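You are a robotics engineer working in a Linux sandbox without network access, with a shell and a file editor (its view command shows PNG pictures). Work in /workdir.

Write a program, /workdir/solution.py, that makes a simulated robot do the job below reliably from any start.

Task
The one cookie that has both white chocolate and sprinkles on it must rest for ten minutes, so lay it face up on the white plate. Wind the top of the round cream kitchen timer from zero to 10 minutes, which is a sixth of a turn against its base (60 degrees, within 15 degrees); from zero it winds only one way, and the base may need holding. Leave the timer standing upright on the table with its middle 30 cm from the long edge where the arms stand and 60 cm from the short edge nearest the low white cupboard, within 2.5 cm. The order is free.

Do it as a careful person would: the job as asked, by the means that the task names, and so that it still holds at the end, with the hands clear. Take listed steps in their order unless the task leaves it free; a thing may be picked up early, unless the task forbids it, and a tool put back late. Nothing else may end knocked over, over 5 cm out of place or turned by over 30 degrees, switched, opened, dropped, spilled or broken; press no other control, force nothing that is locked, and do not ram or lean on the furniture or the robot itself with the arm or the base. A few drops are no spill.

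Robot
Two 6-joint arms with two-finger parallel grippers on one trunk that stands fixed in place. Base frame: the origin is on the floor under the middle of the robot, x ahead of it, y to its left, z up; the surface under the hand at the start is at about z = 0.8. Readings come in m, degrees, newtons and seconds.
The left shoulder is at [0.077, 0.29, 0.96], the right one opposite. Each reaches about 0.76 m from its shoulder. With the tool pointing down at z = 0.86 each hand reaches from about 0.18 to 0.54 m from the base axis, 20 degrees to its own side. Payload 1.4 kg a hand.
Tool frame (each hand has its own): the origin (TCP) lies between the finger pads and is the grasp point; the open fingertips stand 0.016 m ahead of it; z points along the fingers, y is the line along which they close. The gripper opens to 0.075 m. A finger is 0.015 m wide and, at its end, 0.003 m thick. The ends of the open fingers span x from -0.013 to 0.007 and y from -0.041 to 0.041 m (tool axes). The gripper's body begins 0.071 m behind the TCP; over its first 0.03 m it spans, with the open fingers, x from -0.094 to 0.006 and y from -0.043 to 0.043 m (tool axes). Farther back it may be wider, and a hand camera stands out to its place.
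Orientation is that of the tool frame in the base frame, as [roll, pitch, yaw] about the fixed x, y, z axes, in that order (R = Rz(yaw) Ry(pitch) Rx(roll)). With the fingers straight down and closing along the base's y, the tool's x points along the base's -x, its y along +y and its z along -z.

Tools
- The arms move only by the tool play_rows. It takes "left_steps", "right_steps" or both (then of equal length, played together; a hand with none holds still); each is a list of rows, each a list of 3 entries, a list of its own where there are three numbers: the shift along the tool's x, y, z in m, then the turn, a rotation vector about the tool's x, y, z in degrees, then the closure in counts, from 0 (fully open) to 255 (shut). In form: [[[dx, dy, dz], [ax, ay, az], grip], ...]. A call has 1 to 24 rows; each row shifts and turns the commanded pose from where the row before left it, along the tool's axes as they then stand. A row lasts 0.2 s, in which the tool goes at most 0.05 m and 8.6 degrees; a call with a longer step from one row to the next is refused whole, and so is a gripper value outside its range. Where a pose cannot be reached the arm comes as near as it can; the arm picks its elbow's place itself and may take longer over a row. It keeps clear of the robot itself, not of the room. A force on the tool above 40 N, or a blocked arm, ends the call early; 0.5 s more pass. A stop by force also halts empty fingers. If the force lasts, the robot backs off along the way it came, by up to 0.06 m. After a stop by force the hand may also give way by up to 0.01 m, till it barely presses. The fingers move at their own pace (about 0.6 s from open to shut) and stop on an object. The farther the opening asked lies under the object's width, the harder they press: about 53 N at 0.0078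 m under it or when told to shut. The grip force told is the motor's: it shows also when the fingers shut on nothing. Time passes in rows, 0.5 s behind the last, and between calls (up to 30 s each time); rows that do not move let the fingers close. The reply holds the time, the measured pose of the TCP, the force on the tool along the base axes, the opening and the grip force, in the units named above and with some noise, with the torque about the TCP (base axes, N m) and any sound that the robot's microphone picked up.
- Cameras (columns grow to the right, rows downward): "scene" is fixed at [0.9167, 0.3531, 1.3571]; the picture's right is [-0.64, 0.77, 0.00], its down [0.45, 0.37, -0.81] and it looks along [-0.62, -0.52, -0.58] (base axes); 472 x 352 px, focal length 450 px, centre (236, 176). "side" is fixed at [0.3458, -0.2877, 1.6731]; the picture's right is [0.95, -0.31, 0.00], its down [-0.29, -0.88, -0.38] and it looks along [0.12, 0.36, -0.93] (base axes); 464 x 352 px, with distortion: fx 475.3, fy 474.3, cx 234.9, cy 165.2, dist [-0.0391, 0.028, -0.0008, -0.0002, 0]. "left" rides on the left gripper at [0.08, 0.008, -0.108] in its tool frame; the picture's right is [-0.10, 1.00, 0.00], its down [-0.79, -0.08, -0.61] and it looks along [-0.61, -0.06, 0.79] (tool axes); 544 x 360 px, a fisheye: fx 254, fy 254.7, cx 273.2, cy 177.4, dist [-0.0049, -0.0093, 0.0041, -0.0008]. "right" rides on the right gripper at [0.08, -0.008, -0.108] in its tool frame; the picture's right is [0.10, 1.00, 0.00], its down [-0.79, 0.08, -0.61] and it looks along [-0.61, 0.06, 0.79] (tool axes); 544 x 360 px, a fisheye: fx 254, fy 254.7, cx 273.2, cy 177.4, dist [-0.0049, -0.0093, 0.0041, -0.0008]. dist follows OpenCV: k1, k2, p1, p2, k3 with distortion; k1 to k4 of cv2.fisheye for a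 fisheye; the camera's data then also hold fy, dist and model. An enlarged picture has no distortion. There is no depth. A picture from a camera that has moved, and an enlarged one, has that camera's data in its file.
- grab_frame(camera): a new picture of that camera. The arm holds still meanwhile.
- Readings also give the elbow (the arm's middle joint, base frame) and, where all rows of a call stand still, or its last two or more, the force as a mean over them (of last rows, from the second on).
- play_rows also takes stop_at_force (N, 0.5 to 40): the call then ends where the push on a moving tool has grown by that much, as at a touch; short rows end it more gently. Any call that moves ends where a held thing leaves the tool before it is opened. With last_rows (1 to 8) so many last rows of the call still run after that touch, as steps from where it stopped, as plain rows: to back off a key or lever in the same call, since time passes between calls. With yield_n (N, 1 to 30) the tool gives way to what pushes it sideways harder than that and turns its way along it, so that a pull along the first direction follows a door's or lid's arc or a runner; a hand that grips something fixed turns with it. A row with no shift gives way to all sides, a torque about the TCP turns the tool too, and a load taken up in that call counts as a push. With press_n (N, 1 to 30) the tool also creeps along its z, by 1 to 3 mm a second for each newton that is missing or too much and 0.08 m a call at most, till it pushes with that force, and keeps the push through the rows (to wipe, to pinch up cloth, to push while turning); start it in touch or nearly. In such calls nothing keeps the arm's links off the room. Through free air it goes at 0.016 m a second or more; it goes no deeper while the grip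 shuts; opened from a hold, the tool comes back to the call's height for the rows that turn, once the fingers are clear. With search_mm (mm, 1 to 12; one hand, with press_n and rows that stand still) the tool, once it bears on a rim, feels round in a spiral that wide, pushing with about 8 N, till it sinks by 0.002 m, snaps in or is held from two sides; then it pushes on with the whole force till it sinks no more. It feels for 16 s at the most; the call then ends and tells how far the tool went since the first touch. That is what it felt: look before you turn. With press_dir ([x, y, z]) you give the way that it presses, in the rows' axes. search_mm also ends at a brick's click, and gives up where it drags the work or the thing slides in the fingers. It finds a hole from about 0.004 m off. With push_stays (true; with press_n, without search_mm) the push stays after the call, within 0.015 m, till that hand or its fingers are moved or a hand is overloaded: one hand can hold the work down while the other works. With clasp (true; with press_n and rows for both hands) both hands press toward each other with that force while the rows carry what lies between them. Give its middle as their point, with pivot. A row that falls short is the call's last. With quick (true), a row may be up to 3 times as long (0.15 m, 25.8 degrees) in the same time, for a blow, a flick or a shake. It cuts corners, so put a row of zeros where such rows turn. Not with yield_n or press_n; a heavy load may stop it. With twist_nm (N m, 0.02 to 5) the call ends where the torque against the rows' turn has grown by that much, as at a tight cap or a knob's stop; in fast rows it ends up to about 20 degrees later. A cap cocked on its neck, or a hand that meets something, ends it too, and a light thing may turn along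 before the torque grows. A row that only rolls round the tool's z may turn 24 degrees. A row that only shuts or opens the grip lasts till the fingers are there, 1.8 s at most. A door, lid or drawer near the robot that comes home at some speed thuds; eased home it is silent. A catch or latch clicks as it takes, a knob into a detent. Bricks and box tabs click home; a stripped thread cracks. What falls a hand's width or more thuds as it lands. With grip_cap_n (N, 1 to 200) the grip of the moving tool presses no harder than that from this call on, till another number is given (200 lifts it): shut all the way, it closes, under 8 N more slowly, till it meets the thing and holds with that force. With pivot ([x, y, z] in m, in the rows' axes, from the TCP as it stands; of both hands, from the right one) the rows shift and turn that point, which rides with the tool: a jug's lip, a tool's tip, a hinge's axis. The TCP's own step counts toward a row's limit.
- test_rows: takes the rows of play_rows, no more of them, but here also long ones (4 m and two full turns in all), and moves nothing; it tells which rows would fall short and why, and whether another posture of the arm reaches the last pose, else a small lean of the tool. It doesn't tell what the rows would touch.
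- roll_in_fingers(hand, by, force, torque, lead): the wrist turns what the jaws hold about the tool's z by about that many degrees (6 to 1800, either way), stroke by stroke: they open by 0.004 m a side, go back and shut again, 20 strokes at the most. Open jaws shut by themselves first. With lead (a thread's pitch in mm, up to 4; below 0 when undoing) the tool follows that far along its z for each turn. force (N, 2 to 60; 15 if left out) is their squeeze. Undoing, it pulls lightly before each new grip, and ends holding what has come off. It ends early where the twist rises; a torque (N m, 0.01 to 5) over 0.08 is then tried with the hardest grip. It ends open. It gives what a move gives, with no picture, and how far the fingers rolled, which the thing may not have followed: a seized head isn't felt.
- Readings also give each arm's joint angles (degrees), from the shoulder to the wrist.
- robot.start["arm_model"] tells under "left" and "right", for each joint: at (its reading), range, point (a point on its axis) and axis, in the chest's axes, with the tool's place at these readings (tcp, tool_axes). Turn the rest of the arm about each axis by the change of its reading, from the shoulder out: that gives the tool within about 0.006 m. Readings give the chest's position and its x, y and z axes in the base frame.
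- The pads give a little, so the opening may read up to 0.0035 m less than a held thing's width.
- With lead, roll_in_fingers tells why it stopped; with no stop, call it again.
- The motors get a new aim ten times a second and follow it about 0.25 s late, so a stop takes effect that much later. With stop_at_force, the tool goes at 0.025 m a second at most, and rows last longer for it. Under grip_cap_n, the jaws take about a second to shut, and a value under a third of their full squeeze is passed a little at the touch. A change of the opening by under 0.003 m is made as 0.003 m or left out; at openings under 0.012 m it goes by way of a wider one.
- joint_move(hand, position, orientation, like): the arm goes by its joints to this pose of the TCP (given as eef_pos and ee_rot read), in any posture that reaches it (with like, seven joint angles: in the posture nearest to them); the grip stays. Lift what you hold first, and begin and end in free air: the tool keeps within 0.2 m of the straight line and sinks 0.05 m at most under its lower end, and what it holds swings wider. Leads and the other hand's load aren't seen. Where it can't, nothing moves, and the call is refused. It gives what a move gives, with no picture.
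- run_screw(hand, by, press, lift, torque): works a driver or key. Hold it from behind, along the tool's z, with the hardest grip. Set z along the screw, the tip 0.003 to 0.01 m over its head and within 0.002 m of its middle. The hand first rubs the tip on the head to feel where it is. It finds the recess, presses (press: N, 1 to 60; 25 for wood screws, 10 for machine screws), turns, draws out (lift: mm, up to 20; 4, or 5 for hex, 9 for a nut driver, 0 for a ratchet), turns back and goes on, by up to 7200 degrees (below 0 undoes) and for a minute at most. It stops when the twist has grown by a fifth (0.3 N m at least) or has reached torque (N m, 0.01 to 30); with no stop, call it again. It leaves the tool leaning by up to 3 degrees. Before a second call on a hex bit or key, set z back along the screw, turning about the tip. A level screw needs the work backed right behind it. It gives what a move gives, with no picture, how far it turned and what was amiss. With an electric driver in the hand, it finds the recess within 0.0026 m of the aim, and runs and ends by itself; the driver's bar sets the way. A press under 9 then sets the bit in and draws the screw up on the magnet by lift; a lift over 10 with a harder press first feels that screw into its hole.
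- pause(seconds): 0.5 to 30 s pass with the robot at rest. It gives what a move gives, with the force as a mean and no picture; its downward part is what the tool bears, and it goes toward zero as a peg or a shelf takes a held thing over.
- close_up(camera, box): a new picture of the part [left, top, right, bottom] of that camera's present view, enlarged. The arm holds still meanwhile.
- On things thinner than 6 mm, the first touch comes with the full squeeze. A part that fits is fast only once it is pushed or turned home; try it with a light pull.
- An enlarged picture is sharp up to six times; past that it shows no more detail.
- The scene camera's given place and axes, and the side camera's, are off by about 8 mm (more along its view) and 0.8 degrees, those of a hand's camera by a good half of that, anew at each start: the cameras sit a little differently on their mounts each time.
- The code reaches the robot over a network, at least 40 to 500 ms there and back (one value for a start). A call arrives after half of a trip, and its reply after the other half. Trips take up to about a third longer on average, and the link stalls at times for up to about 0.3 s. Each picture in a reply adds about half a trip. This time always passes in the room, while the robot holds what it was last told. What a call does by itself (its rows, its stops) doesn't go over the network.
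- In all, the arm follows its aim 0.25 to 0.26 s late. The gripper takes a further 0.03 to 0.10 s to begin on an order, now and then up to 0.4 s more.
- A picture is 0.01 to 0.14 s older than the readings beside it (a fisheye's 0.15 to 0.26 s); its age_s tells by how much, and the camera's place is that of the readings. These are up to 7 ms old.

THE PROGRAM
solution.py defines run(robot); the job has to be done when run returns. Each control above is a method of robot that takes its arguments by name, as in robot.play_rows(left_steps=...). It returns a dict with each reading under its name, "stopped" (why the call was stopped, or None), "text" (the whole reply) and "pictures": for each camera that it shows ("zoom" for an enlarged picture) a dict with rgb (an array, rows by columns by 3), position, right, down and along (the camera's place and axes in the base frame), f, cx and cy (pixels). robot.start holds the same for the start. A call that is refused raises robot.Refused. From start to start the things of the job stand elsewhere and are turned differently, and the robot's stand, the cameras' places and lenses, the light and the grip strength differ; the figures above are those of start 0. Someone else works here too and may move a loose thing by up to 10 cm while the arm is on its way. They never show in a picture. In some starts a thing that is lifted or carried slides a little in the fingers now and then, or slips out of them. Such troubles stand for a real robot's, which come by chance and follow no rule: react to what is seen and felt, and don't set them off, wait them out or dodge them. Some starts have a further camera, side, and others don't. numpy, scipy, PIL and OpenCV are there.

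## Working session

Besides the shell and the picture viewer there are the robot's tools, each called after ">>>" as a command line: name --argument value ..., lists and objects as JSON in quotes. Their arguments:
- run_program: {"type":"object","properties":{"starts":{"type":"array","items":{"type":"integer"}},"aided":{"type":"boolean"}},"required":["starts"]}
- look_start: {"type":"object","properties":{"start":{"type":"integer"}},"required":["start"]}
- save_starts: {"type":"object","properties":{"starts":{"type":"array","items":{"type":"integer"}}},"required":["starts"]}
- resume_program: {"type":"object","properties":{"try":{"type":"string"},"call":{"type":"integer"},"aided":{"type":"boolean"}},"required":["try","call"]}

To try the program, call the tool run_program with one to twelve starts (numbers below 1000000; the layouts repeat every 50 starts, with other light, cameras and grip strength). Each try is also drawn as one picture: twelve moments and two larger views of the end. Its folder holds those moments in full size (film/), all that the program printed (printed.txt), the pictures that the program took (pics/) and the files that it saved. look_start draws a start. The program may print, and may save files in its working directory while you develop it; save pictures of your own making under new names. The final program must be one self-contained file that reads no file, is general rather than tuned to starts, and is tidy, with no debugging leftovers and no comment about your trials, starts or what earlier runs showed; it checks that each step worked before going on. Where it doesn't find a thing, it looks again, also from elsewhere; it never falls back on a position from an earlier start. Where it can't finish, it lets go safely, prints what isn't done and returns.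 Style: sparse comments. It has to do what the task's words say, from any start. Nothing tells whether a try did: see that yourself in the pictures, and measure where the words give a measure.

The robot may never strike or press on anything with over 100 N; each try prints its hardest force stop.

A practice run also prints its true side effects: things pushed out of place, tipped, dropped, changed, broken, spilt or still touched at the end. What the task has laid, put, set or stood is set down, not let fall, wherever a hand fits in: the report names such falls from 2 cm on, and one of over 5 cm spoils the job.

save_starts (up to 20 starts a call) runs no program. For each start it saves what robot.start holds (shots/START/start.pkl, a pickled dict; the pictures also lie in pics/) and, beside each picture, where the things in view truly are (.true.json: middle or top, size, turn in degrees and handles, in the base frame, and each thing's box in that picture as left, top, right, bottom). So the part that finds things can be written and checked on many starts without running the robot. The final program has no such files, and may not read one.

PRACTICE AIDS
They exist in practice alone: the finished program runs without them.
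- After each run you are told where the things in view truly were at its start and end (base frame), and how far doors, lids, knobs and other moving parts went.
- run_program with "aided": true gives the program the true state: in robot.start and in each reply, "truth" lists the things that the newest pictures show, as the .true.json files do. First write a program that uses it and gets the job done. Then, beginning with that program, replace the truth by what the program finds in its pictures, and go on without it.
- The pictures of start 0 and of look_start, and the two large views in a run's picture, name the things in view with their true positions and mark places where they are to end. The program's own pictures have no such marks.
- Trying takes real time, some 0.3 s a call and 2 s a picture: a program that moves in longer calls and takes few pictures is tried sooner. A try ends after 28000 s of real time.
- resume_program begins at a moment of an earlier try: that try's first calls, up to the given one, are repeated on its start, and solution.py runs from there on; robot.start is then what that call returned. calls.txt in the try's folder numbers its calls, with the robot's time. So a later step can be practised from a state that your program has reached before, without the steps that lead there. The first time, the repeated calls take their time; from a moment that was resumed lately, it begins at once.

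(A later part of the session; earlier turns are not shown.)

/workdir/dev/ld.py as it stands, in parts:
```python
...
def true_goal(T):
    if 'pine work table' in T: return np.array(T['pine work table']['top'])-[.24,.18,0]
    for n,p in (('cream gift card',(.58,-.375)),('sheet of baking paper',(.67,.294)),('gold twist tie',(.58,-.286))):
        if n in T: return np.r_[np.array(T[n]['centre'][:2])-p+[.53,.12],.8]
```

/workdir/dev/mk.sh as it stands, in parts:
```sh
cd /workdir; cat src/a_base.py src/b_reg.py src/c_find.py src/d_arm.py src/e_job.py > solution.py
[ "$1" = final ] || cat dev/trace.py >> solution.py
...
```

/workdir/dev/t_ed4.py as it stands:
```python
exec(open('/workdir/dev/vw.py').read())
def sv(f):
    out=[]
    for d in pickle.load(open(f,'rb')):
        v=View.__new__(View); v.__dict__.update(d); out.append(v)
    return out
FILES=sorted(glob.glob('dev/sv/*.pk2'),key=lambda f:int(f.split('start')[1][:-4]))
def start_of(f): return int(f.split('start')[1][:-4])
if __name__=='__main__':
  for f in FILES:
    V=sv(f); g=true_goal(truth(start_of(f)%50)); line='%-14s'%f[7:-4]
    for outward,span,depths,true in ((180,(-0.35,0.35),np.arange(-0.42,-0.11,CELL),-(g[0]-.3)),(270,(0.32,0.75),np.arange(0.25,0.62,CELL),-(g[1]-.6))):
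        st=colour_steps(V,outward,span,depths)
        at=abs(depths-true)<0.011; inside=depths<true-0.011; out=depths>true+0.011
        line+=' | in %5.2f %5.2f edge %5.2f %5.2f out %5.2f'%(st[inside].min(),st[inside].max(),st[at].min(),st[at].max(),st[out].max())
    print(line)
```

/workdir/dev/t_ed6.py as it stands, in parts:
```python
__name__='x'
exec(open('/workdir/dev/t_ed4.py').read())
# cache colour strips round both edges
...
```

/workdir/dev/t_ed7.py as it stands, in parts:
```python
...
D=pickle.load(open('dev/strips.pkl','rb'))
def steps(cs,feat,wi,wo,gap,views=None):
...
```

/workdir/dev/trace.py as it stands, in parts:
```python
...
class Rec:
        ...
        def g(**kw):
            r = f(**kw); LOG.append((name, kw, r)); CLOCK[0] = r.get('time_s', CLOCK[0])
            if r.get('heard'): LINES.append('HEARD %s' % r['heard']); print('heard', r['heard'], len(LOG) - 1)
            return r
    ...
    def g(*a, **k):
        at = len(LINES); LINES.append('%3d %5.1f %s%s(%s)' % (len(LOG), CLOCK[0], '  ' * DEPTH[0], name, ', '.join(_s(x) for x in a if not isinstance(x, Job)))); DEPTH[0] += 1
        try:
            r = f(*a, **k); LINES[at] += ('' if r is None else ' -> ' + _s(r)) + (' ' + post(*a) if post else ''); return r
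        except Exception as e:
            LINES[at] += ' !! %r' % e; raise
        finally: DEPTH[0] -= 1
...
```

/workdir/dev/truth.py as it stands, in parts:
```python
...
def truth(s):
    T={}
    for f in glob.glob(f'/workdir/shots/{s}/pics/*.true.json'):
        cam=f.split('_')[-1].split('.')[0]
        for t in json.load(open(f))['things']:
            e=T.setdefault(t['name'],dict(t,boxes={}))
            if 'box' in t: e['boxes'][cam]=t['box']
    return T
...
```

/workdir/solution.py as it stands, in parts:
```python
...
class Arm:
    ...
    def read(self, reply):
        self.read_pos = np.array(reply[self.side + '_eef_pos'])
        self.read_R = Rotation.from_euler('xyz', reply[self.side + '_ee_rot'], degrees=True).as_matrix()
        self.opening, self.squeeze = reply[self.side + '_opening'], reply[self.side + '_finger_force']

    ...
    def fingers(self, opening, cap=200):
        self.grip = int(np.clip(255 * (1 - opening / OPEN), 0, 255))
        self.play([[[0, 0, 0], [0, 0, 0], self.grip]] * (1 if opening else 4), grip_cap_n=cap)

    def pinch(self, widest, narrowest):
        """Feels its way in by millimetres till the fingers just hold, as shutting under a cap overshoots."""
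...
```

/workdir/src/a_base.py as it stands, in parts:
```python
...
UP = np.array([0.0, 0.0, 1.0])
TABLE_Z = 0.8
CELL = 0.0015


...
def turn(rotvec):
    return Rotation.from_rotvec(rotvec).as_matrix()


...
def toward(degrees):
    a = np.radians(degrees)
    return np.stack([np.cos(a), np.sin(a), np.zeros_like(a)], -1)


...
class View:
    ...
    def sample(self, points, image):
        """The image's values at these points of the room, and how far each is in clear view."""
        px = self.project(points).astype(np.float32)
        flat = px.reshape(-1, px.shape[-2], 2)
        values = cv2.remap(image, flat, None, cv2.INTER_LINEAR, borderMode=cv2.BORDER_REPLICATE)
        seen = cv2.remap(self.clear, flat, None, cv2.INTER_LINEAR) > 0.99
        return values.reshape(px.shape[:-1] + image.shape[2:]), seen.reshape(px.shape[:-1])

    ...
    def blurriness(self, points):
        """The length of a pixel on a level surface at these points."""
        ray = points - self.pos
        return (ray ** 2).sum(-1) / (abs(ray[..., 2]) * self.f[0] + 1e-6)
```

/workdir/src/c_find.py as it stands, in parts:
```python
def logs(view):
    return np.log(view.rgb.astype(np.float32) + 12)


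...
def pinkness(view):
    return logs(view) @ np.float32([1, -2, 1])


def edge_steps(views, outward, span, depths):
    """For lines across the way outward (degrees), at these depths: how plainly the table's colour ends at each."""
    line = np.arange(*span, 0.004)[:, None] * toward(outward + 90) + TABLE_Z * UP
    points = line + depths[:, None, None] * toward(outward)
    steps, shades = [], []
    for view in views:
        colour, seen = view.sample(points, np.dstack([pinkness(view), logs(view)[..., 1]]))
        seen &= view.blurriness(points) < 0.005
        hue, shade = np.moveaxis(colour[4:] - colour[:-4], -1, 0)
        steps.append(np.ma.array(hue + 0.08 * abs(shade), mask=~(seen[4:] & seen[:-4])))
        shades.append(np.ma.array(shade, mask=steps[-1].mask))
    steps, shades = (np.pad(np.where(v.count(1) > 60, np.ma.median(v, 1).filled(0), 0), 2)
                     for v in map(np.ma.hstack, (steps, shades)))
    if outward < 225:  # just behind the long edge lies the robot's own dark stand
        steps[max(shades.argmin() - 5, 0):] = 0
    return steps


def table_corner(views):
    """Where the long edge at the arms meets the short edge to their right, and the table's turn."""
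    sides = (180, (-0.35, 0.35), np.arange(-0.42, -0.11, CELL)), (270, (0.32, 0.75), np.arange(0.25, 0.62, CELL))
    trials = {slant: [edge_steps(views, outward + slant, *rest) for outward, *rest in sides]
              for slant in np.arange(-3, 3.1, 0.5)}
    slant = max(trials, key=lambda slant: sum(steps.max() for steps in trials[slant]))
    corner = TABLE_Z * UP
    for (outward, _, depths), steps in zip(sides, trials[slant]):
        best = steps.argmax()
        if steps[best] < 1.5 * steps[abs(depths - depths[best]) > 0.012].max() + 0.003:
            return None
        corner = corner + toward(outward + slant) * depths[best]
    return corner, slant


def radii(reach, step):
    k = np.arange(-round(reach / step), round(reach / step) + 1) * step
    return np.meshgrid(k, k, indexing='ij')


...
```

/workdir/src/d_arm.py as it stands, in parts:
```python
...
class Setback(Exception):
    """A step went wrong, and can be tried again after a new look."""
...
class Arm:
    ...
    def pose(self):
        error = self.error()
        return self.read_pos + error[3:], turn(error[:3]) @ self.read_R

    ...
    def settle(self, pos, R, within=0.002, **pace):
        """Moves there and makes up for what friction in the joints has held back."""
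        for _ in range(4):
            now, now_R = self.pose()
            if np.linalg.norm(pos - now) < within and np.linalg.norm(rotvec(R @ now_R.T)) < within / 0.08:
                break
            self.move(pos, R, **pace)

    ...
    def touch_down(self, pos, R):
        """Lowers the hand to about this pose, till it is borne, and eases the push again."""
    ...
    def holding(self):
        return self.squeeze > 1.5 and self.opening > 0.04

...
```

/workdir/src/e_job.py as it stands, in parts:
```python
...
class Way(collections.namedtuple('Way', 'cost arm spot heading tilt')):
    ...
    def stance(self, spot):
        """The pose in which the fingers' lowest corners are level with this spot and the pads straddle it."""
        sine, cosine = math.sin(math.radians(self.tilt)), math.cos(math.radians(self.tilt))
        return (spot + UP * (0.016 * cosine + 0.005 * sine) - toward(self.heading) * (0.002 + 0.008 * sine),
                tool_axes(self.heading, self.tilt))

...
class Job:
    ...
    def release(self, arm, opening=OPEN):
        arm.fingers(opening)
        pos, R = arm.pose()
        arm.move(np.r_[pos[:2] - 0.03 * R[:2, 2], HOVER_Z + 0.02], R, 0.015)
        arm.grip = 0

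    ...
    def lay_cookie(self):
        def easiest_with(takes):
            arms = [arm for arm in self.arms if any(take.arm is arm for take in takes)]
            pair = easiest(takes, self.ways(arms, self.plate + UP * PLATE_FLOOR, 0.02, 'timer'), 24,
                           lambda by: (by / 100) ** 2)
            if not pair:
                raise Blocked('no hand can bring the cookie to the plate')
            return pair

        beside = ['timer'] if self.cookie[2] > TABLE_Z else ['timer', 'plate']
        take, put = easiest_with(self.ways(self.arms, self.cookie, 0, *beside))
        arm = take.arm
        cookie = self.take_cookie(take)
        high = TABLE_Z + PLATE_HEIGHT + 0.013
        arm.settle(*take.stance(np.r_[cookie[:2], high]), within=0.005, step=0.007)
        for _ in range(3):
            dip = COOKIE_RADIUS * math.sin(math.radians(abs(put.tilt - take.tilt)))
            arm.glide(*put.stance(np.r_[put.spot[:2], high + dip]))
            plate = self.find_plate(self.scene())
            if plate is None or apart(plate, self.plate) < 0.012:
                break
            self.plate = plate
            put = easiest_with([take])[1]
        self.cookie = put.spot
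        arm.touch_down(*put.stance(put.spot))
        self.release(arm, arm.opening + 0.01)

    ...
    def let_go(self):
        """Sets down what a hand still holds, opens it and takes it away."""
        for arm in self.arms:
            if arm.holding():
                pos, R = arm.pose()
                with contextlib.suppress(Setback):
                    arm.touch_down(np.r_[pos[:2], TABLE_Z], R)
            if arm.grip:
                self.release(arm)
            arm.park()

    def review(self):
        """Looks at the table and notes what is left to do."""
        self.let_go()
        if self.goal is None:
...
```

View /workdir/view/ck.png

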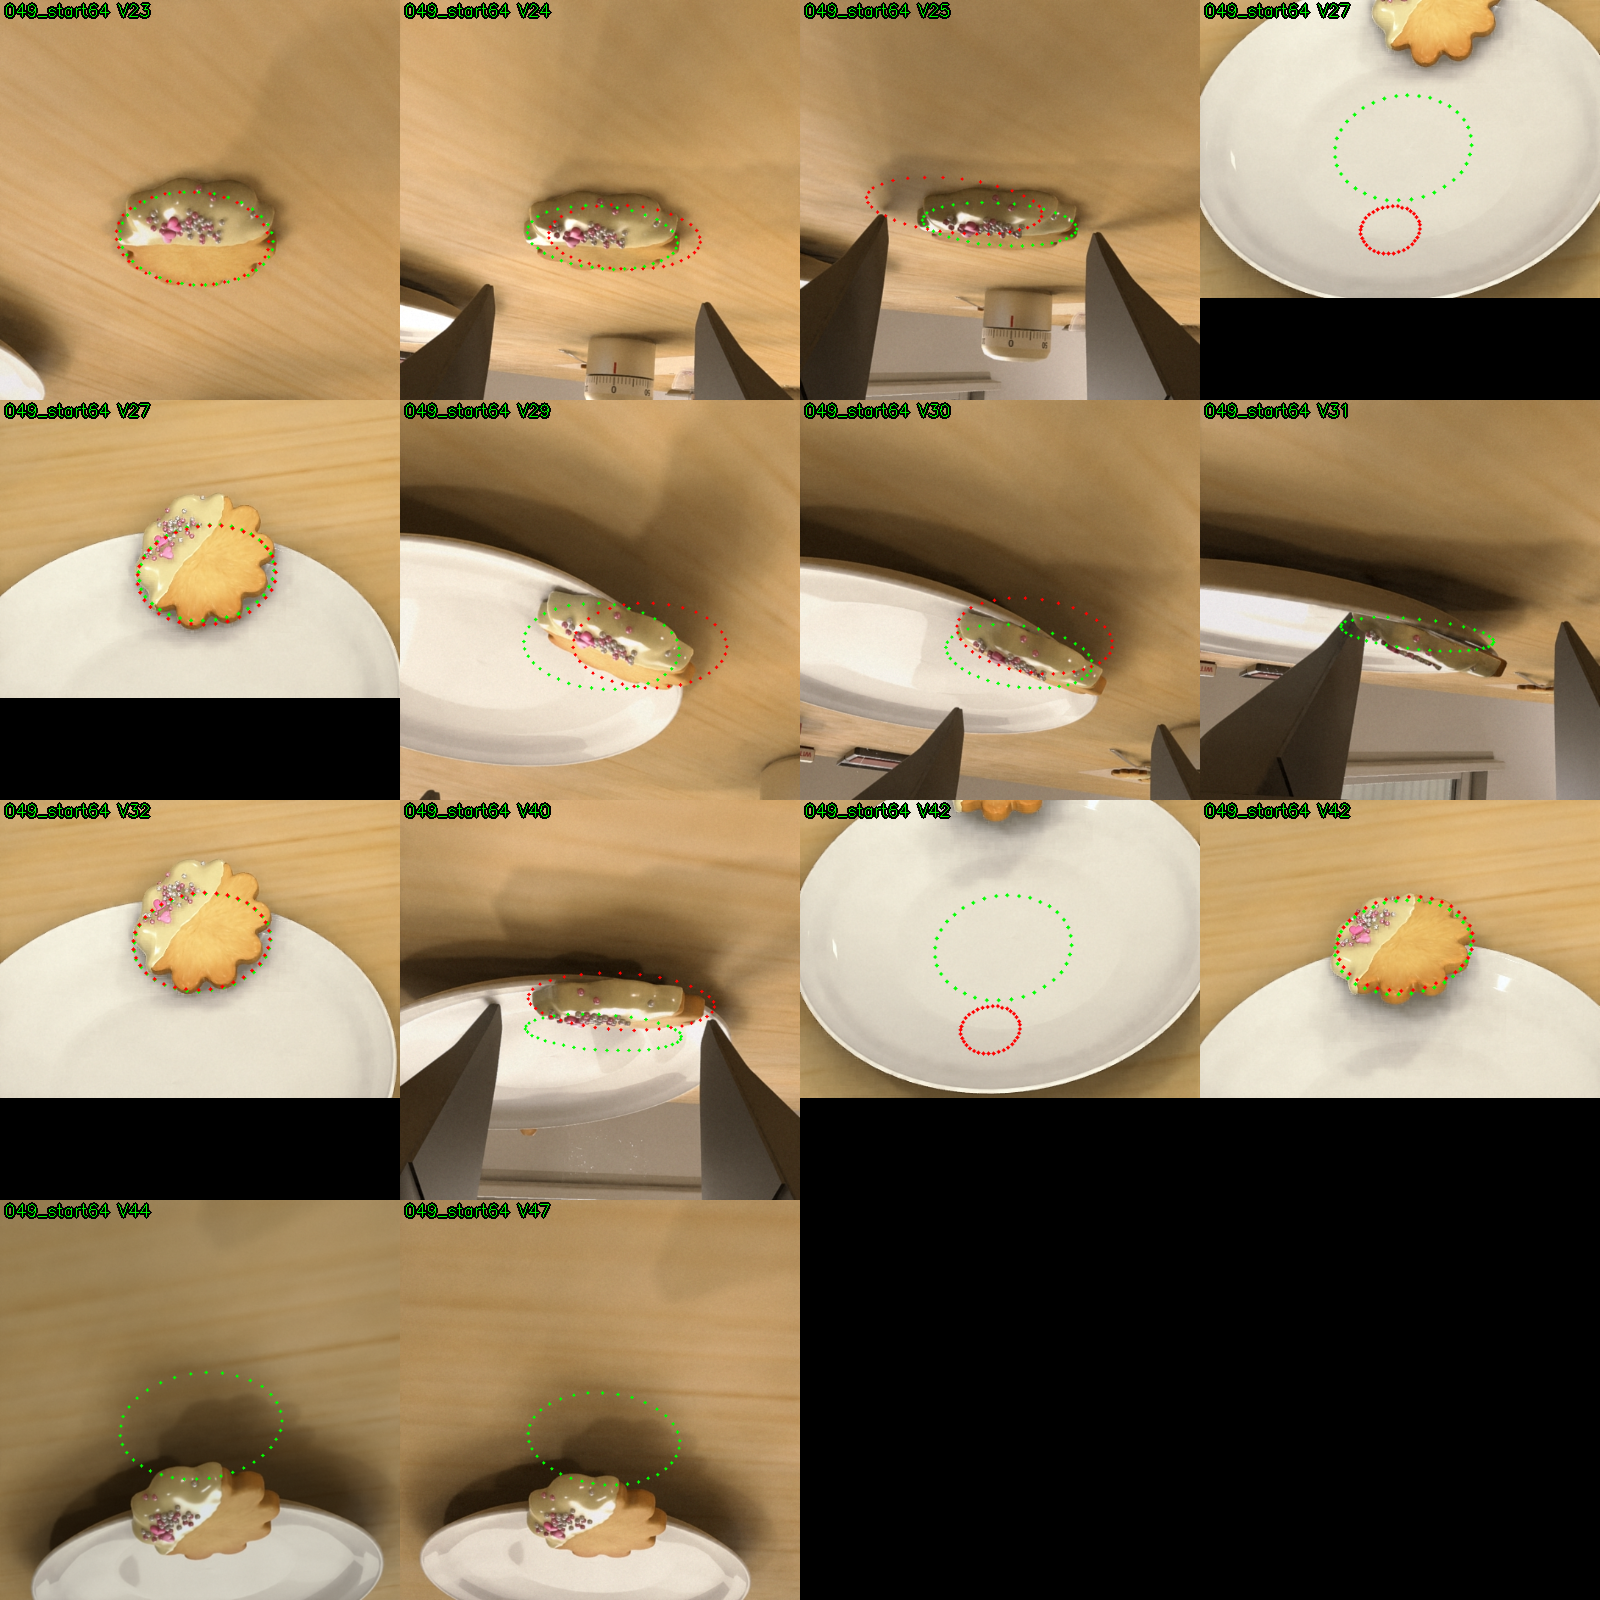

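View /workdir/view/a.png

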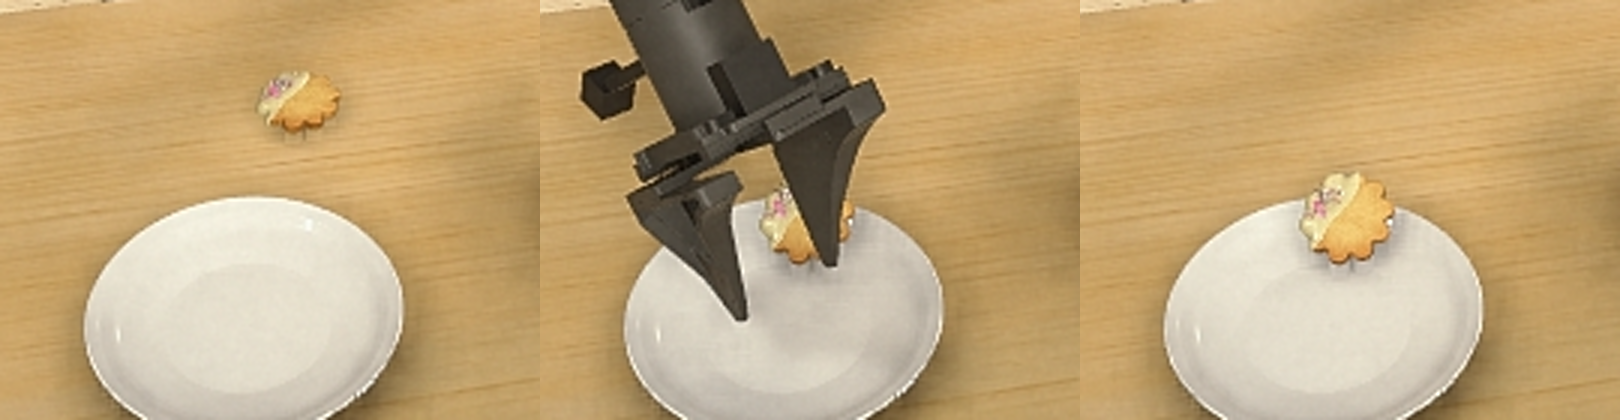

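```bash
cd /workdir && ls dev; grep -l "grip_cap_n" runs/0[0-3]*/solution.py | head -50 | tr '\n' ' '; cat > dev/t_sq.py <<'E'
import glob,re,sys
for f in sorted(sum((glob.glob(f'runs/{p}*/trace.txt') for p in sys.argv[1:]),[])):
    L=open(f).read().split('\n'); out=[]
    for i,l in enumerate(L):
        if ' pinch(' in l:
            j=i+1
            while 'fingers(' in L[j]: j+=1
            s=[re.search(r' o([\d.]+/[\d.]+)',L[j-1])[1]]
            mx=max(float(re.search(r' o[\d.]+/([\d.]+)',x)[1]) for x in L[i+1:j])
            while j<len(L) and 'fingers(' not in L[j]:
                m=re.search(r' o[\d.]+/([\d.]+)',L[j])
                if m: s.append(m[1])
                j+=1
            out.append(' '.join(s[:7])+' .. '+s[-1]+' (max %.1f)'%mx)
    print(f[5:-10],' || '.join(out))
E
python dev/t_sq.py 043 044 045 046 048 049
```

```text
arm0.py
base.py
ds.py
e1.py
e2.py
e2b.py
e3.py
e4.py
e5.py
fitbox.py
ld.py
mk.sh
mont.py
raw.py
rec.py
reg.py
showL.py
strips.pkl
sv
t_cal.py
t_ck.py
t_ck2.py
t_ck3.py
t_ck4.py
t_ck5.py
t_ck6.py
t_ck7.py
t_cmd.py
t_creep.py
t_ed.py
t_ed10.py
t_ed11.py
t_ed2.py
t_ed3.py
t_ed4.py
t_ed5.py
t_ed6.py
t_ed7.py
t_ed8.py
t_ed9.py
t_f1.py
t_f2.py
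t_f3.py
t_j.py
t_j2.py
t_mv.py
t_mv2.py
t_pl.py
t_plan.py
t_reach.py
t_reg.py
t_rg.py
t_rg2.py
t_sv.py
t_td.py
t_tm.py
t_tm2.py
t_tm3.py
trace.py
truth.py
v1.py
v2.py
v3.py
v4.py
vw.py
x1.py
x2.py
x3.py
x4.py
x5.py
x6.py
x7.py
y1.py
y2.py
runs/005_start20/solution.py runs/006_start20/solution.py runs/007_start10/solution.py runs/009_start10/solution.py runs/011_start10/solution.py runs/013_start0/solution.py runs/014_start0/solution.py runs/015_start0/solution.py runs/016_start0/solution.py runs/017_start0/solution.py runs/018_start0/solution.py runs/019_start0/solution.py runs/020_start0/solution.py runs/021_start0/solution.py runs/022_start0/solution.py runs/023_start0/solution.py runs/027_start0/solution.py runs/028_start0/solution.py runs/029_start0/solution.py runs/030_start0/solution.py runs/031_start1/solution.py runs/031_start2/solution.py runs/031_start3/solution.py runs/031_start4/solution.py runs/031_start5/solution.py runs/031_start6/solution.py runs/031_start7/solution.py runs/031_start8/solution.py runs/032_start5/solution.py runs/033_start5/solution.py runs/034_start5/solution.py runs/035_start5/solution.py runs/036_start5/solution.py runs/037_start5/solution.py runs/039_start5/solution.py 043_start10 53.6/3.4 2.7 3.6 2.9 3.6 3.2 2.8 .. 3.4 (max 3.4)
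043_start11 53.8/4.1 3.8 3.4 4.0 3.4 3.2 3.1 .. 3.3 (max 4.1)
043_start12 53.5/2.6 2.3 2.0 2.9 3.1 2.1 2.6 .. 2.4 (max 2.6)
043_start13 54.0/4.6 3.9 4.3 4.3 3.7 4.2 4.2 .. 3.8 (max 4.6)
043_start14 
043_start15 52.8/3.1 2.5 1.8 2.5 2.4 2.2 2.4 .. 2.1 (max 3.1)
043_start16 52.6/3.7 4.0 3.2 3.3 3.5 3.3 3.4 .. 3.1 (max 3.7)
043_start17 55.9/3.2 3.4 3.2 3.5 3.7 3.4 3.9 .. 3.2 (max 3.2)
043_start18 56.0/2.9 3.7 4.2 3.7 3.8 3.7 3.9 .. 2.7 (max 2.9)
043_start19 55.9/4.7 4.1 4.5 5.2 4.8 5.1 5.2 .. 5.2 (max 4.7)
043_start20 55.5/6.4 6.4 5.4 5.3 6.0 5.7 5.9 .. 5.7 (max 6.4)
043_start9 52.7/3.9 3.8 3.6 3.5 3.5 3.4 3.5 .. 3.7 (max 3.9)
044_start14 
044_start18 56.0/4.2 4.8 4.5 4.9 4.9 4.4 4.4 .. 5.6 (max 4.2)
044_start21 52.2/2.6 3.4 3.4 3.8 3.7 3.2 3.5 .. 3.3 (max 2.6)
044_start22 54.4/2.7 3.0 2.3 3.6 3.5 1.6 1.6 .. 1.7 (max 2.7)
044_start23 53.6/4.3 3.8 4.0 4.5 3.8 4.0 3.4 .. 3.9 (max 4.3)
044_start24 55.8/3.8 3.7 3.8 3.2 3.8 4.1 4.3 .. 2.9 (max 3.8)
044_start25 53.8/3.5 2.6 3.7 3.4 3.4 3.5 2.7 .. 3.1 (max 3.5)
044_start26 55.7/4.3 3.7 3.8 4.0 3.4 3.4 3.0 .. 3.7 (max 4.3)
045_start14 55.0/4.3 4.4 4.2 3.8 .. 3.8 (max 4.3) || 53.4/9.2 8.9 8.5 8.7 8.7 8.6 9.4 .. 9.0 (max 9.2)
045_start22 53.6/3.8 3.4 2.9 3.4 3.5 2.7 3.2 .. 3.3 (max 3.8)
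045_start27 51.8/4.0 4.8 4.5 4.8 4.3 4.6 4.4 .. 4.4 (max 4.0)
045_start28 56.3/3.0 1.9 2.5 2.6 2.8 2.7 2.4 .. 2.9 (max 3.0)
046_start27 
046_start28 
046_start29 
046_start30 
046_start31 
046_start32 
048_start14 53.4/3.6 3.3 3.1 3.0 3.3 3.2 3.4 .. 3.2 (max 3.6)
048_start29 52.8/3.9 3.2 3.5 3.4 3.9 3.2 3.0 .. 3.5 (max 3.9)
048_start30 54.6/4.3 4.7 3.8 4.7 4.3 4.6 4.1 .. 4.7 (max 4.3)
048_start31 54.1/3.6 2.4 2.7 3.3 3.3 3.3 2.8 .. 2.7 (max 3.6)
048_start32 53.8/3.1 4.0 3.1 3.4 3.0 3.3 3.8 .. 3.7 (max 3.1)
048_start33 52.8/3.9 3.8 4.0 4.3 4.1 3.4 3.5 .. 4.3 (max 3.9)
048_start34 53.6/2.7 3.1 2.9 2.6 3.0 2.8 3.4 .. 2.8 (max 2.7)
048_start35 52.8/3.1 4.0 3.8 4.2 3.9 3.8 3.7 .. 4.1 (max 3.1)
048_start36 53.2/4.5 3.9 3.4 3.7 4.1 3.6 3.6 .. 3.2 (max 4.5)
048_start37 56.1/3.7 3.7 4.1 3.7 3.7 3.5 3.8 .. 3.8 (max 3.7)
048_start38 56.2/4.5 4.0 4.4 4.1 4.2 4.3 4.2 .. 4.8 (max 4.5)
048_start39 53.0/3.9 3.3 4.3 3.7 3.9 4.3 3.9 .. 3.9 (max 3.9)
049_start50 56.0/3.8 3.9 4.3 4.3 3.9 4.7 3.8 .. 4.1 (max 3.8)
049_start51 56.1/4.1 3.5 4.0 3.5 3.3 3.4 3.4 .. 3.8 (max 4.1)
049_start52 53.0/4.6 4.8 5.2 4.7 4.6 4.9 4.6 .. 4.4 (max 4.6)
049_start53 53.7/4.3 3.9 4.1 4.5 4.2 4.2 4.3 .. 4.4 (max 4.3)
049_start54 56.0/4.7 5.2 4.9 4.4 4.8 5.4 4.9 .. 5.2 (max 4.7)
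049_start55 51.6/3.3 3.9 4.1 3.5 4.0 3.5 3.4 .. 4.0 (max 3.3)
049_start56 55.5/3.1 3.0 3.5 2.7 2.7 3.1 2.4 .. 2.6 (max 3.1)
049_start57 55.8/4.5 4.0 3.9 4.3 4.5 4.5 3.6 .. 3.9 (max 4.5)
049_start58 55.4/3.1 3.2 3.1 3.3 3.1 3.2 3.0 .. 3.1 (max 3.1)
049_start59 52.6/3.6 3.6 3.4 3.5 4.0 3.4 3.8 .. 3.6 (max 3.6)
049_start60 53.4/3.3 4.0 3.7 4.0 3.7 3.7 3.4 .. 3.8 (max 3.3)
049_start64 54.7/3.6 0.2 0.2 0.4 0.4 0.1 0.1 .. 0.1 (max 3.6) || 46.8/1.9 0.6 0.2 0.0 0.0 0.0 0.1 .. 0.0 (max 1.9)
```

```bash
cd /workdir; for r in 013 014 015 016 017 018 019 020 021 022 023 027 028 029 030; do echo == $r; grep -iE "squeez|dent|grip|crush|broke|cookie" runs/${r}_start0/printed.txt | head -5 | cut -c1-200; done
```

```text
== 013
Looking again: the fingers did not close on the cookie.
Looking again: the fingers did not close on the cookie.
Looking again: the fingers did not close on the cookie.
Looking again: the fingers did not close on the cookie.
Looking again: the fingers did not close on the cookie.
== 014
== 015
== 016
== 017
== 018
== 019
66 4.7 cap 4 4.3 4.4 | 67 3.4 cap 4 4.1 4.4 | 64 2.2 cap 5 4.3 3.8 | 67 3.8 cap 5 3.9 3.7 | 66 4.1 cap 6 4.4 4.3 | 65 2.9 cap 6 6.0 5.8 | 66 2.6 cap 7 5.7 6.1 | 65 2.1 cap 7 7.0 7.2 | 64 2.1 cap 4 4.3
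== 020
66 4.5 5.3 | 65 4.1 3.3 | 66 4.1 4.6 | 65 12.4 12.3 | 68 4.9 4.5 | 67 6.8 6.1 | 66 4.5 4.8 | 67 6.0 6.2 | 66 4.6 4.1 | 65 11.9 11.7 | 66 4.1 3.7 | 67 4.2 4.3 | 66 4.4 5.0 | 67 4.5 4.1 | 66 3.9 3.6 | 6
== 021
== 022
== 023
== 027
== 028
== 029
== 030
```

```bash
cd /workdir && cat > dev/t_ed12.py <<'E'
__name__='x'
exec(open('dev/t_ed7.py').read())
R=[]
for run,d in D.items():
    depths,true,cs=d[180]; dg=steps(cs,lambda c:c[...,1],1,1,2)
    st=(depths>-0.174); k=np.flatnonzero(st)[np.argmax(dg[st]<-0.3)]
    R.append((dg[:k-5].min(),dg[k-2:k+4].min(),dg[k+7:].min(initial=0)))
    if R[-1][0]<-0.17 or R[-1][2]<0.75*R[-1][1] or R[-1][1]>-0.55: print(run,np.round(R[-1],2),round(depths[k],3), round(depths[dg[:k-5].argmin()]-true,3))
E
python dev/t_ed12.py
```

```text
042_start3 [-0.3  -0.49 -0.28] -0.169 -0.006
042_start4 [-0.27 -0.71 -0.19] -0.171 -0.008
042_start7 [-0.23 -0.68 -0.17] -0.165 -0.001
043_start9 [-0.28 -0.91 -0.06] -0.171 -0.008
043_start12 [-0.35 -1.07 -0.04] -0.165 -0.0
043_start13 [-0.65 -0.51 -0.24] -0.166 -0.002
044_start14 [-0.24 -0.75 -0.05] -0.172 -0.005
048_start14 [-0.25 -0.75 -0.05] -0.172 -0.005
043_start14 [-0.25 -0.75 -0.04] -0.172 -0.005
045_start14 [-0.25 -0.75 -0.04] -0.172 -0.005
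043_start15 [-0.59 -0.63 -0.18] -0.169 -0.005
043_start16 [-0.35 -0.68 -0.15] -0.163 0.001
045_start22 [-0.28 -0.94 -0.03] -0.16 0.003
045_start27 [-0.31 -0.84 -0.1 ] -0.169 -0.005
047_start27 [-0.31 -0.84 -0.1 ] -0.169 -0.005
046_start27 [-0.31 -0.85 -0.1 ] -0.169 -0.005
046_start32 [-0.53 -0.54 -0.27] -0.166 -0.001
048_start32 [-0.54 -0.56 -0.26] -0.166 -0.001
048_start34 [-0.51 -0.57 -0.2 ] -0.169 -0.005
047_start34 [-0.49 -0.58 -0.2 ] -0.169 -0.005
048_start39 [-0.21 -1.09 -0.02] -0.165 -0.002
049_start50 [-0.34 -0.82 -0.07] -0.168 -0.004
049_start53 [-0.32 -0.47 -0.37] -0.169 -0.006
049_start57 [-0.28 -0.68 -0.21] -0.166 -0.002
049_start60 [-0.29 -0.49 -0.25] -0.166 -0.003
049_start64 [-0.03 -0.42 -0.  ] -0.157 0.102
```

```bash
cd /workdir && python - <<'E'
s=open('src/c_find.py').read()
a=s.index('def edge_steps'); b=s.index('def radii')
new='''def edge_steps(views, outward, span, depths):
    """For lines across the way outward (degrees), at these depths: how colour and brightness change all along each."""
    line = np.arange(*span, 0.004)[:, None] * toward(outward + 90) + TABLE_Z * UP
    points = line + depths[:, None, None] * toward(outward)
    steps = []
    for view in views:
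        colour, seen = view.sample(points, np.dstack([pinkness(view), logs(view)[..., 1]]))
        seen &= view.blurriness(points) < 0.005
        hue, shade = np.moveaxis(colour[4:] - colour[:-4], -1, 0)
        steps.append(np.ma.array([hue + 0.08 * abs(shade), shade], mask=[~(seen[4:] & seen[:-4])] * 2))
    steps = np.ma.concatenate(steps, 2)
    return np.pad(np.where(steps.count(2) > 60, np.ma.median(steps, 2).filled(0), 0), ((0, 0), (2, 2)))


def plain_peak(steps):
    best = steps.argmax()
    return best if steps[best] > 0.025 and steps[best] > 1.5 * steps[abs(np.arange(len(steps)) - best) > 8].max() else None


def table_corner(views):
    """Where the long edge at the arms meets the short edge to their right, and the table's turn."""
    back, right = np.arange(-0.42, -0.11, CELL), np.arange(0.25, 0.62, CELL)
    slant, (long, shade), (short, _) = max(
        ((slant, edge_steps(views, 180 + slant, (-0.35, 0.35), back), edge_steps(views, 270 + slant, (0.32, 0.75), right))
         for slant in np.arange(-3, 3.1, 0.5)), key=lambda trial: trial[1][0].max() + trial[2][0].max())
    stand = (shade * (back > -STAND_REACH)).argmin()  # the robot's dark stand makes a stronger edge than the table
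    long, short = plain_peak(long[:stand - 5]) or stand, plain_peak(short)
    if short is None or shade[stand] > -0.2:
        return None
    return TABLE_Z * UP + back[long] * toward(180 + slant) + right[short] * toward(270 + slant), slant


'''
open('src/c_find.py','w').write(s[:a]+new+s[b:])
s=open('src/a_base.py').read()
s=s.replace("CELL = 0.0015\n","STAND_REACH = 0.176\nCELL = 0.0015\n")
open('src/a_base.py','w').write(s)
E
cat > dev/t_ed11.py <<'E'
__name__='x'
exec(open('/workdir/dev/t_ed4.py').read())
R=[]
def ratio(st): b=st.argmax(); return [st[b],st[b]/st[abs(np.arange(len(st))-b)>8].max()]
for f in FILES[int(sys.argv[1])::int(sys.argv[2])]:
    V=sv(f); g=true_goal(truth(start_of(f)%50)); got=table_corner(V)
    if not got: print(f,'NONE'); continue
    c,sl=got; e=(c+0.3*toward(sl)+0.6*toward(sl+90)-np.r_[g[:2],.8])[:2]*1000
    back=np.arange(-0.42, -0.11, CELL)
    st,sh=edge_steps(V,180+sl,(-.35,.35),back); stand=(sh*(back>-STAND_REACH)).argmin()
    R.append([*e,sl,*ratio(st[:stand-5]),*ratio(st[back<0.3-g[0]-0.011])])
    if abs(e).max()>5.5 or R[-1][4]<2.7 or R[-1][5]>.024: print(f[7:-4],np.round(R[-1],3).tolist())
R=np.array(R); print(R.mean(0).round(2),R.std(0).round(2),R.min(0).round(3),R.max(0).round(3),sep='\n')
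E
(python dev/t_ed11.py 0 2 > /tmp/a.txt 2>&1 & python dev/t_ed11.py 1 2 > /tmp/b.txt 2>&1; wait); cat /tmp/a.txt /tmp/b.txt
```

```text
048_start14 [7.347, -4.718, -1.0, 0.073, 4.839, 0.013, 1.499]
045_start22 [-7.0, -4.5, 0.0, 0.09, 5.618, 0.016, 1.266]
047_start27 [0.5, -2.5, 0.0, 0.062, 2.638, 0.015, 1.679]
048_start30 [-1.09, -3.171, -0.5, 0.13, 5.397, 0.024, 1.26]
047_start36 [-1.522, -2.669, -0.5, 0.141, 5.401, 0.026, 1.162]
049_start56 [-6.451, -1.425, 0.5, 0.042, 3.124, 0.013, 1.059]
049_start60 [-3.0, -4.5, 0.0, 0.038, 2.455, 0.015, 1.449]
[-0.67 -1.95  0.    0.09  5.13  0.02  1.27]
[3.38 2.01 0.37 0.03 1.51 0.   0.22]
[-7.    -4.718 -1.     0.038  2.455  0.009  1.001]
[7.347 4.614 0.5   0.168 8.372 0.026 1.997]
044_start14 [7.373, -3.218, -1.0, 0.072, 4.692, 0.014, 1.569]
043_start14 [7.347, -4.718, -1.0, 0.072, 4.461, 0.014, 1.671]
045_start27 [0.992, -1.925, 0.5, 0.056, 2.317, 0.013, 1.258]
046_start27 [0.992, -1.925, 0.5, 0.053, 2.422, 0.014, 1.278]
046_start30 [-1.09, -3.171, -0.5, 0.127, 5.275, 0.024, 1.159]
048_start36 [-1.522, -2.669, -0.5, 0.137, 5.262, 0.026, 1.159]
049_start57 [-3.5, -2.0, 0.0, 0.037, 2.556, 0.012, 1.09]
049_start64 [-5.5, 2.5, 0.0, 0.058, 3.143, 0.019, 1.832]
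[-0.21 -1.17  0.07  0.09  5.58  0.02  1.29]
[3.49 2.14 0.42 0.03 1.74 0.   0.22]
[-5.5   -4.718 -1.     0.037  2.317  0.009  1.009]
[7.373 3.114 0.5   0.152 8.906 0.026 1.832]
```

```bash
cd /workdir && python - <<'E'
s=open('src/c_find.py').read()
s=s.replace("if short is None or shade[stand] > -0.2:","if short is None:")
open('src/c_find.py','w').write(s)
s=open('src/e_job.py').read()
s=s.replace("""        arm.settle(*take.stance(np.r_[cookie[:2], high]), within=0.005, step=0.007)
""","""        arm.settle(*take.stance(np.r_[cookie[:2], high]), within=0.005, step=0.007)
        if not arm.holding():
            raise Setback('the cookie has come loose in the fingers')
""")
s=s.replace("""            if arm.holding():
                pos, R = arm.pose()
                with contextlib.suppress(Setback):
                    arm.touch_down(np.r_[pos[:2], TABLE_Z], R)
            if arm.grip:
                self.release(arm)
""","""            if arm.grip:
                pos, R = arm.pose()
                if arm.opening > 0.045:
                    with contextlib.suppress(Setback):
                        arm.touch_down(np.r_[pos[:2], TABLE_Z], R)
                self.release(arm)
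""")
open('src/e_job.py','w').write(s)
E
for s in 53 55; do echo == $s; cat runs/049_start$s/printed.txt; cut -c1-170 runs/049_start$s/trace.txt | grep -E ' (carry_timer|lay_cookie|twist_dial|read_dial|find_timer|find_things|take_timer|wind|find_cookie)\(' ; done
```

```text
== 53
Looking again: the cookie is no longer where it was.
Done.
 24  28.9 find_things()
 25  28.9   find_timer(V6) -> [444.2, 93.6, 800.0]
 26  28.9   find_cookie(V6) -> [337.5, -17.0, 800.0]
 27  28.9 carry_timer()
 27  28.9   take_timer(W(left c0.8 [444.2, 93.6, 843.0] h-88 t22)) -> W(left c0.8 [444.2, 93.6, 843.0] h-88 t22)
 69 131.4 find_things()
 70 131.4   find_timer(V16) -> [486.1, 171.4, 800.0]
 71 131.4   find_cookie(V16) -> [337.5, -17.0, 800.0]
 72 131.4 lay_cookie() !! Setback('the cookie is no longer where it was')
 87 163.3 find_things()
 88 163.3   find_timer(V20) -> [486.0, 171.6, 800.0]
 89 163.3   find_cookie(V20) -> [297.5, -76.0, 800.0]
 91 163.3 lay_cookie()
153 258.7 find_things()
154 258.7   find_timer(V26) -> [486.3, 171.8, 800.0]
155 258.7   find_cookie(V26) -> [602.4, -107.2, 805.0]
156 258.7 wind()
156 258.7   read_dial() -> True zero 101 wound 1
166 279.8   twist_dial(62)
166 279.8     take_timer(W(left c0.4 [486.3, 171.8, 843.0] h13 t22)) -> W(left c0.4 [486.3, 171.8, 843.0] h13 t22)
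197 331.6   read_dial() -> True zero 45 wound 53
202 340.3   twist_dial(10)
202 340.3     take_timer(W(left c0.0 [486.3, 171.8, 843.0] h-7 t22)) -> W(left c0.0 [486.3, 171.8, 843.0] h-7 t22)
228 379.1   read_dial() -> True zero 34 wound 55
234 389.7   twist_dial(8)
234 389.7     take_timer(W(left c0.0 [486.3, 171.8, 843.0] h-17 t22)) -> W(left c0.0 [486.3, 171.8, 843.0] h-17 t22)
261 432.0   read_dial() -> True zero 26 wound 51
267 440.9   twist_dial(12)
267 440.9     take_timer(W(left c0.0 [486.3, 171.8, 843.0] h-7 t22)) -> W(left c0.0 [486.3, 171.8, 843.0] h-7 t22)
297 484.8 find_things()
298 484.8   find_timer(V60) -> [490.2, 172.7, 800.0]
299 484.8   find_cookie(V60) -> [604.4, -108.2, 805.0]
300 484.8 wind()
300 484.8   read_dial() -> True zero 14 wound 52
310 504.2   twist_dial(11)
310 504.2     take_timer(W(left c0.0 [490.2, 172.7, 843.0] h-6 t22)) -> W(left c0.0 [490.2, 172.7, 843.0] h-6 t22)
338 548.2   read_dial() -> True zero 4 wound 59
346 564.0 find_things()
347 564.0   find_timer(V72) -> [492.8, 172.2, 800.0]
348 564.0   find_cookie(V72) -> [603.4, -108.2, 805.0]
== 55
Done.
 24  27.0 find_things()
 25  27.0   find_timer(V6) -> [683.1, 5.0, 800.0]
 30  27.0   find_cookie(V6) -> [510.0, -202.5, 800.0]
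 31  27.0 carry_timer()
 31  27.0   take_timer(W(left c1.3 [683.1, 5.0, 843.0] h-25 t62)) -> W(left c1.3 [683.1, 5.0, 843.0] h-25 t62)
 80 142.6 find_things()
 81 142.6   find_timer(V20) -> [587.6, 169.7, 800.0]
 82 142.6   find_cookie(V20) -> [510.0, -202.5, 800.0]
 83 142.6 lay_cookie()
153 237.1 find_things()
154 237.1   find_timer(V26) -> [587.9, 169.6, 800.0]
155 237.1   find_cookie(V26) -> [686.7, -136.1, 805.0]
156 237.1 wind()
156 237.1   read_dial() -> True zero 169 wound 0
167 258.4   twist_dial(63)
167 258.4     take_timer(W(left c0.6 [587.9, 169.6, 843.0] h16 t30)) -> W(left c0.6 [587.9, 169.6, 843.0] h16 t30)
195 301.2   read_dial() -> True zero 103 wound 76
201 311.2   twist_dial(-13)
201 311.2     take_timer(W(left c0.2 [587.9, 169.6, 843.0] h-24 t30)) -> W(left c0.2 [587.9, 169.6, 843.0] h-24 t30)
227 349.8   read_dial() -> True zero 123 wound 48
232 356.2   twist_dial(15)
232 356.2     take_timer(W(left c0.2 [587.9, 169.6, 843.0] h-4 t30)) -> W(left c0.2 [587.9, 169.6, 843.0] h-4 t30)
255 392.3   read_dial() -> True zero 107 wound 72
260 400.2   twist_dial(-9)
260 400.2     take_timer(W(left c0.2 [587.9, 169.6, 843.0] h-14 t30)) -> W(left c0.2 [587.9, 169.6, 843.0] h-14 t30)
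287 437.9 find_things()
288 437.9   find_timer(V60) -> [590.2, 170.9, 800.0]
289 437.9   find_cookie(V60) -> [686.7, -136.1, 805.0]
290 437.9 wind()
290 437.9   read_dial() -> True zero 125 wound 41
301 456.0   twist_dial(22)
301 456.0     take_timer(W(left c0.2 [590.2, 170.9, 843.0] h-4 t30)) -> W(left c0.2 [590.2, 170.9, 843.0] h-4 t30)
327 492.3   read_dial() -> True zero 102 wound 57
333 503.6 find_things()
334 503.6   find_timer(V72) -> [589.6, 173.7, 800.0]
335 503.6   find_cookie(V72) -> [686.7, -136.1, 805.0]
```

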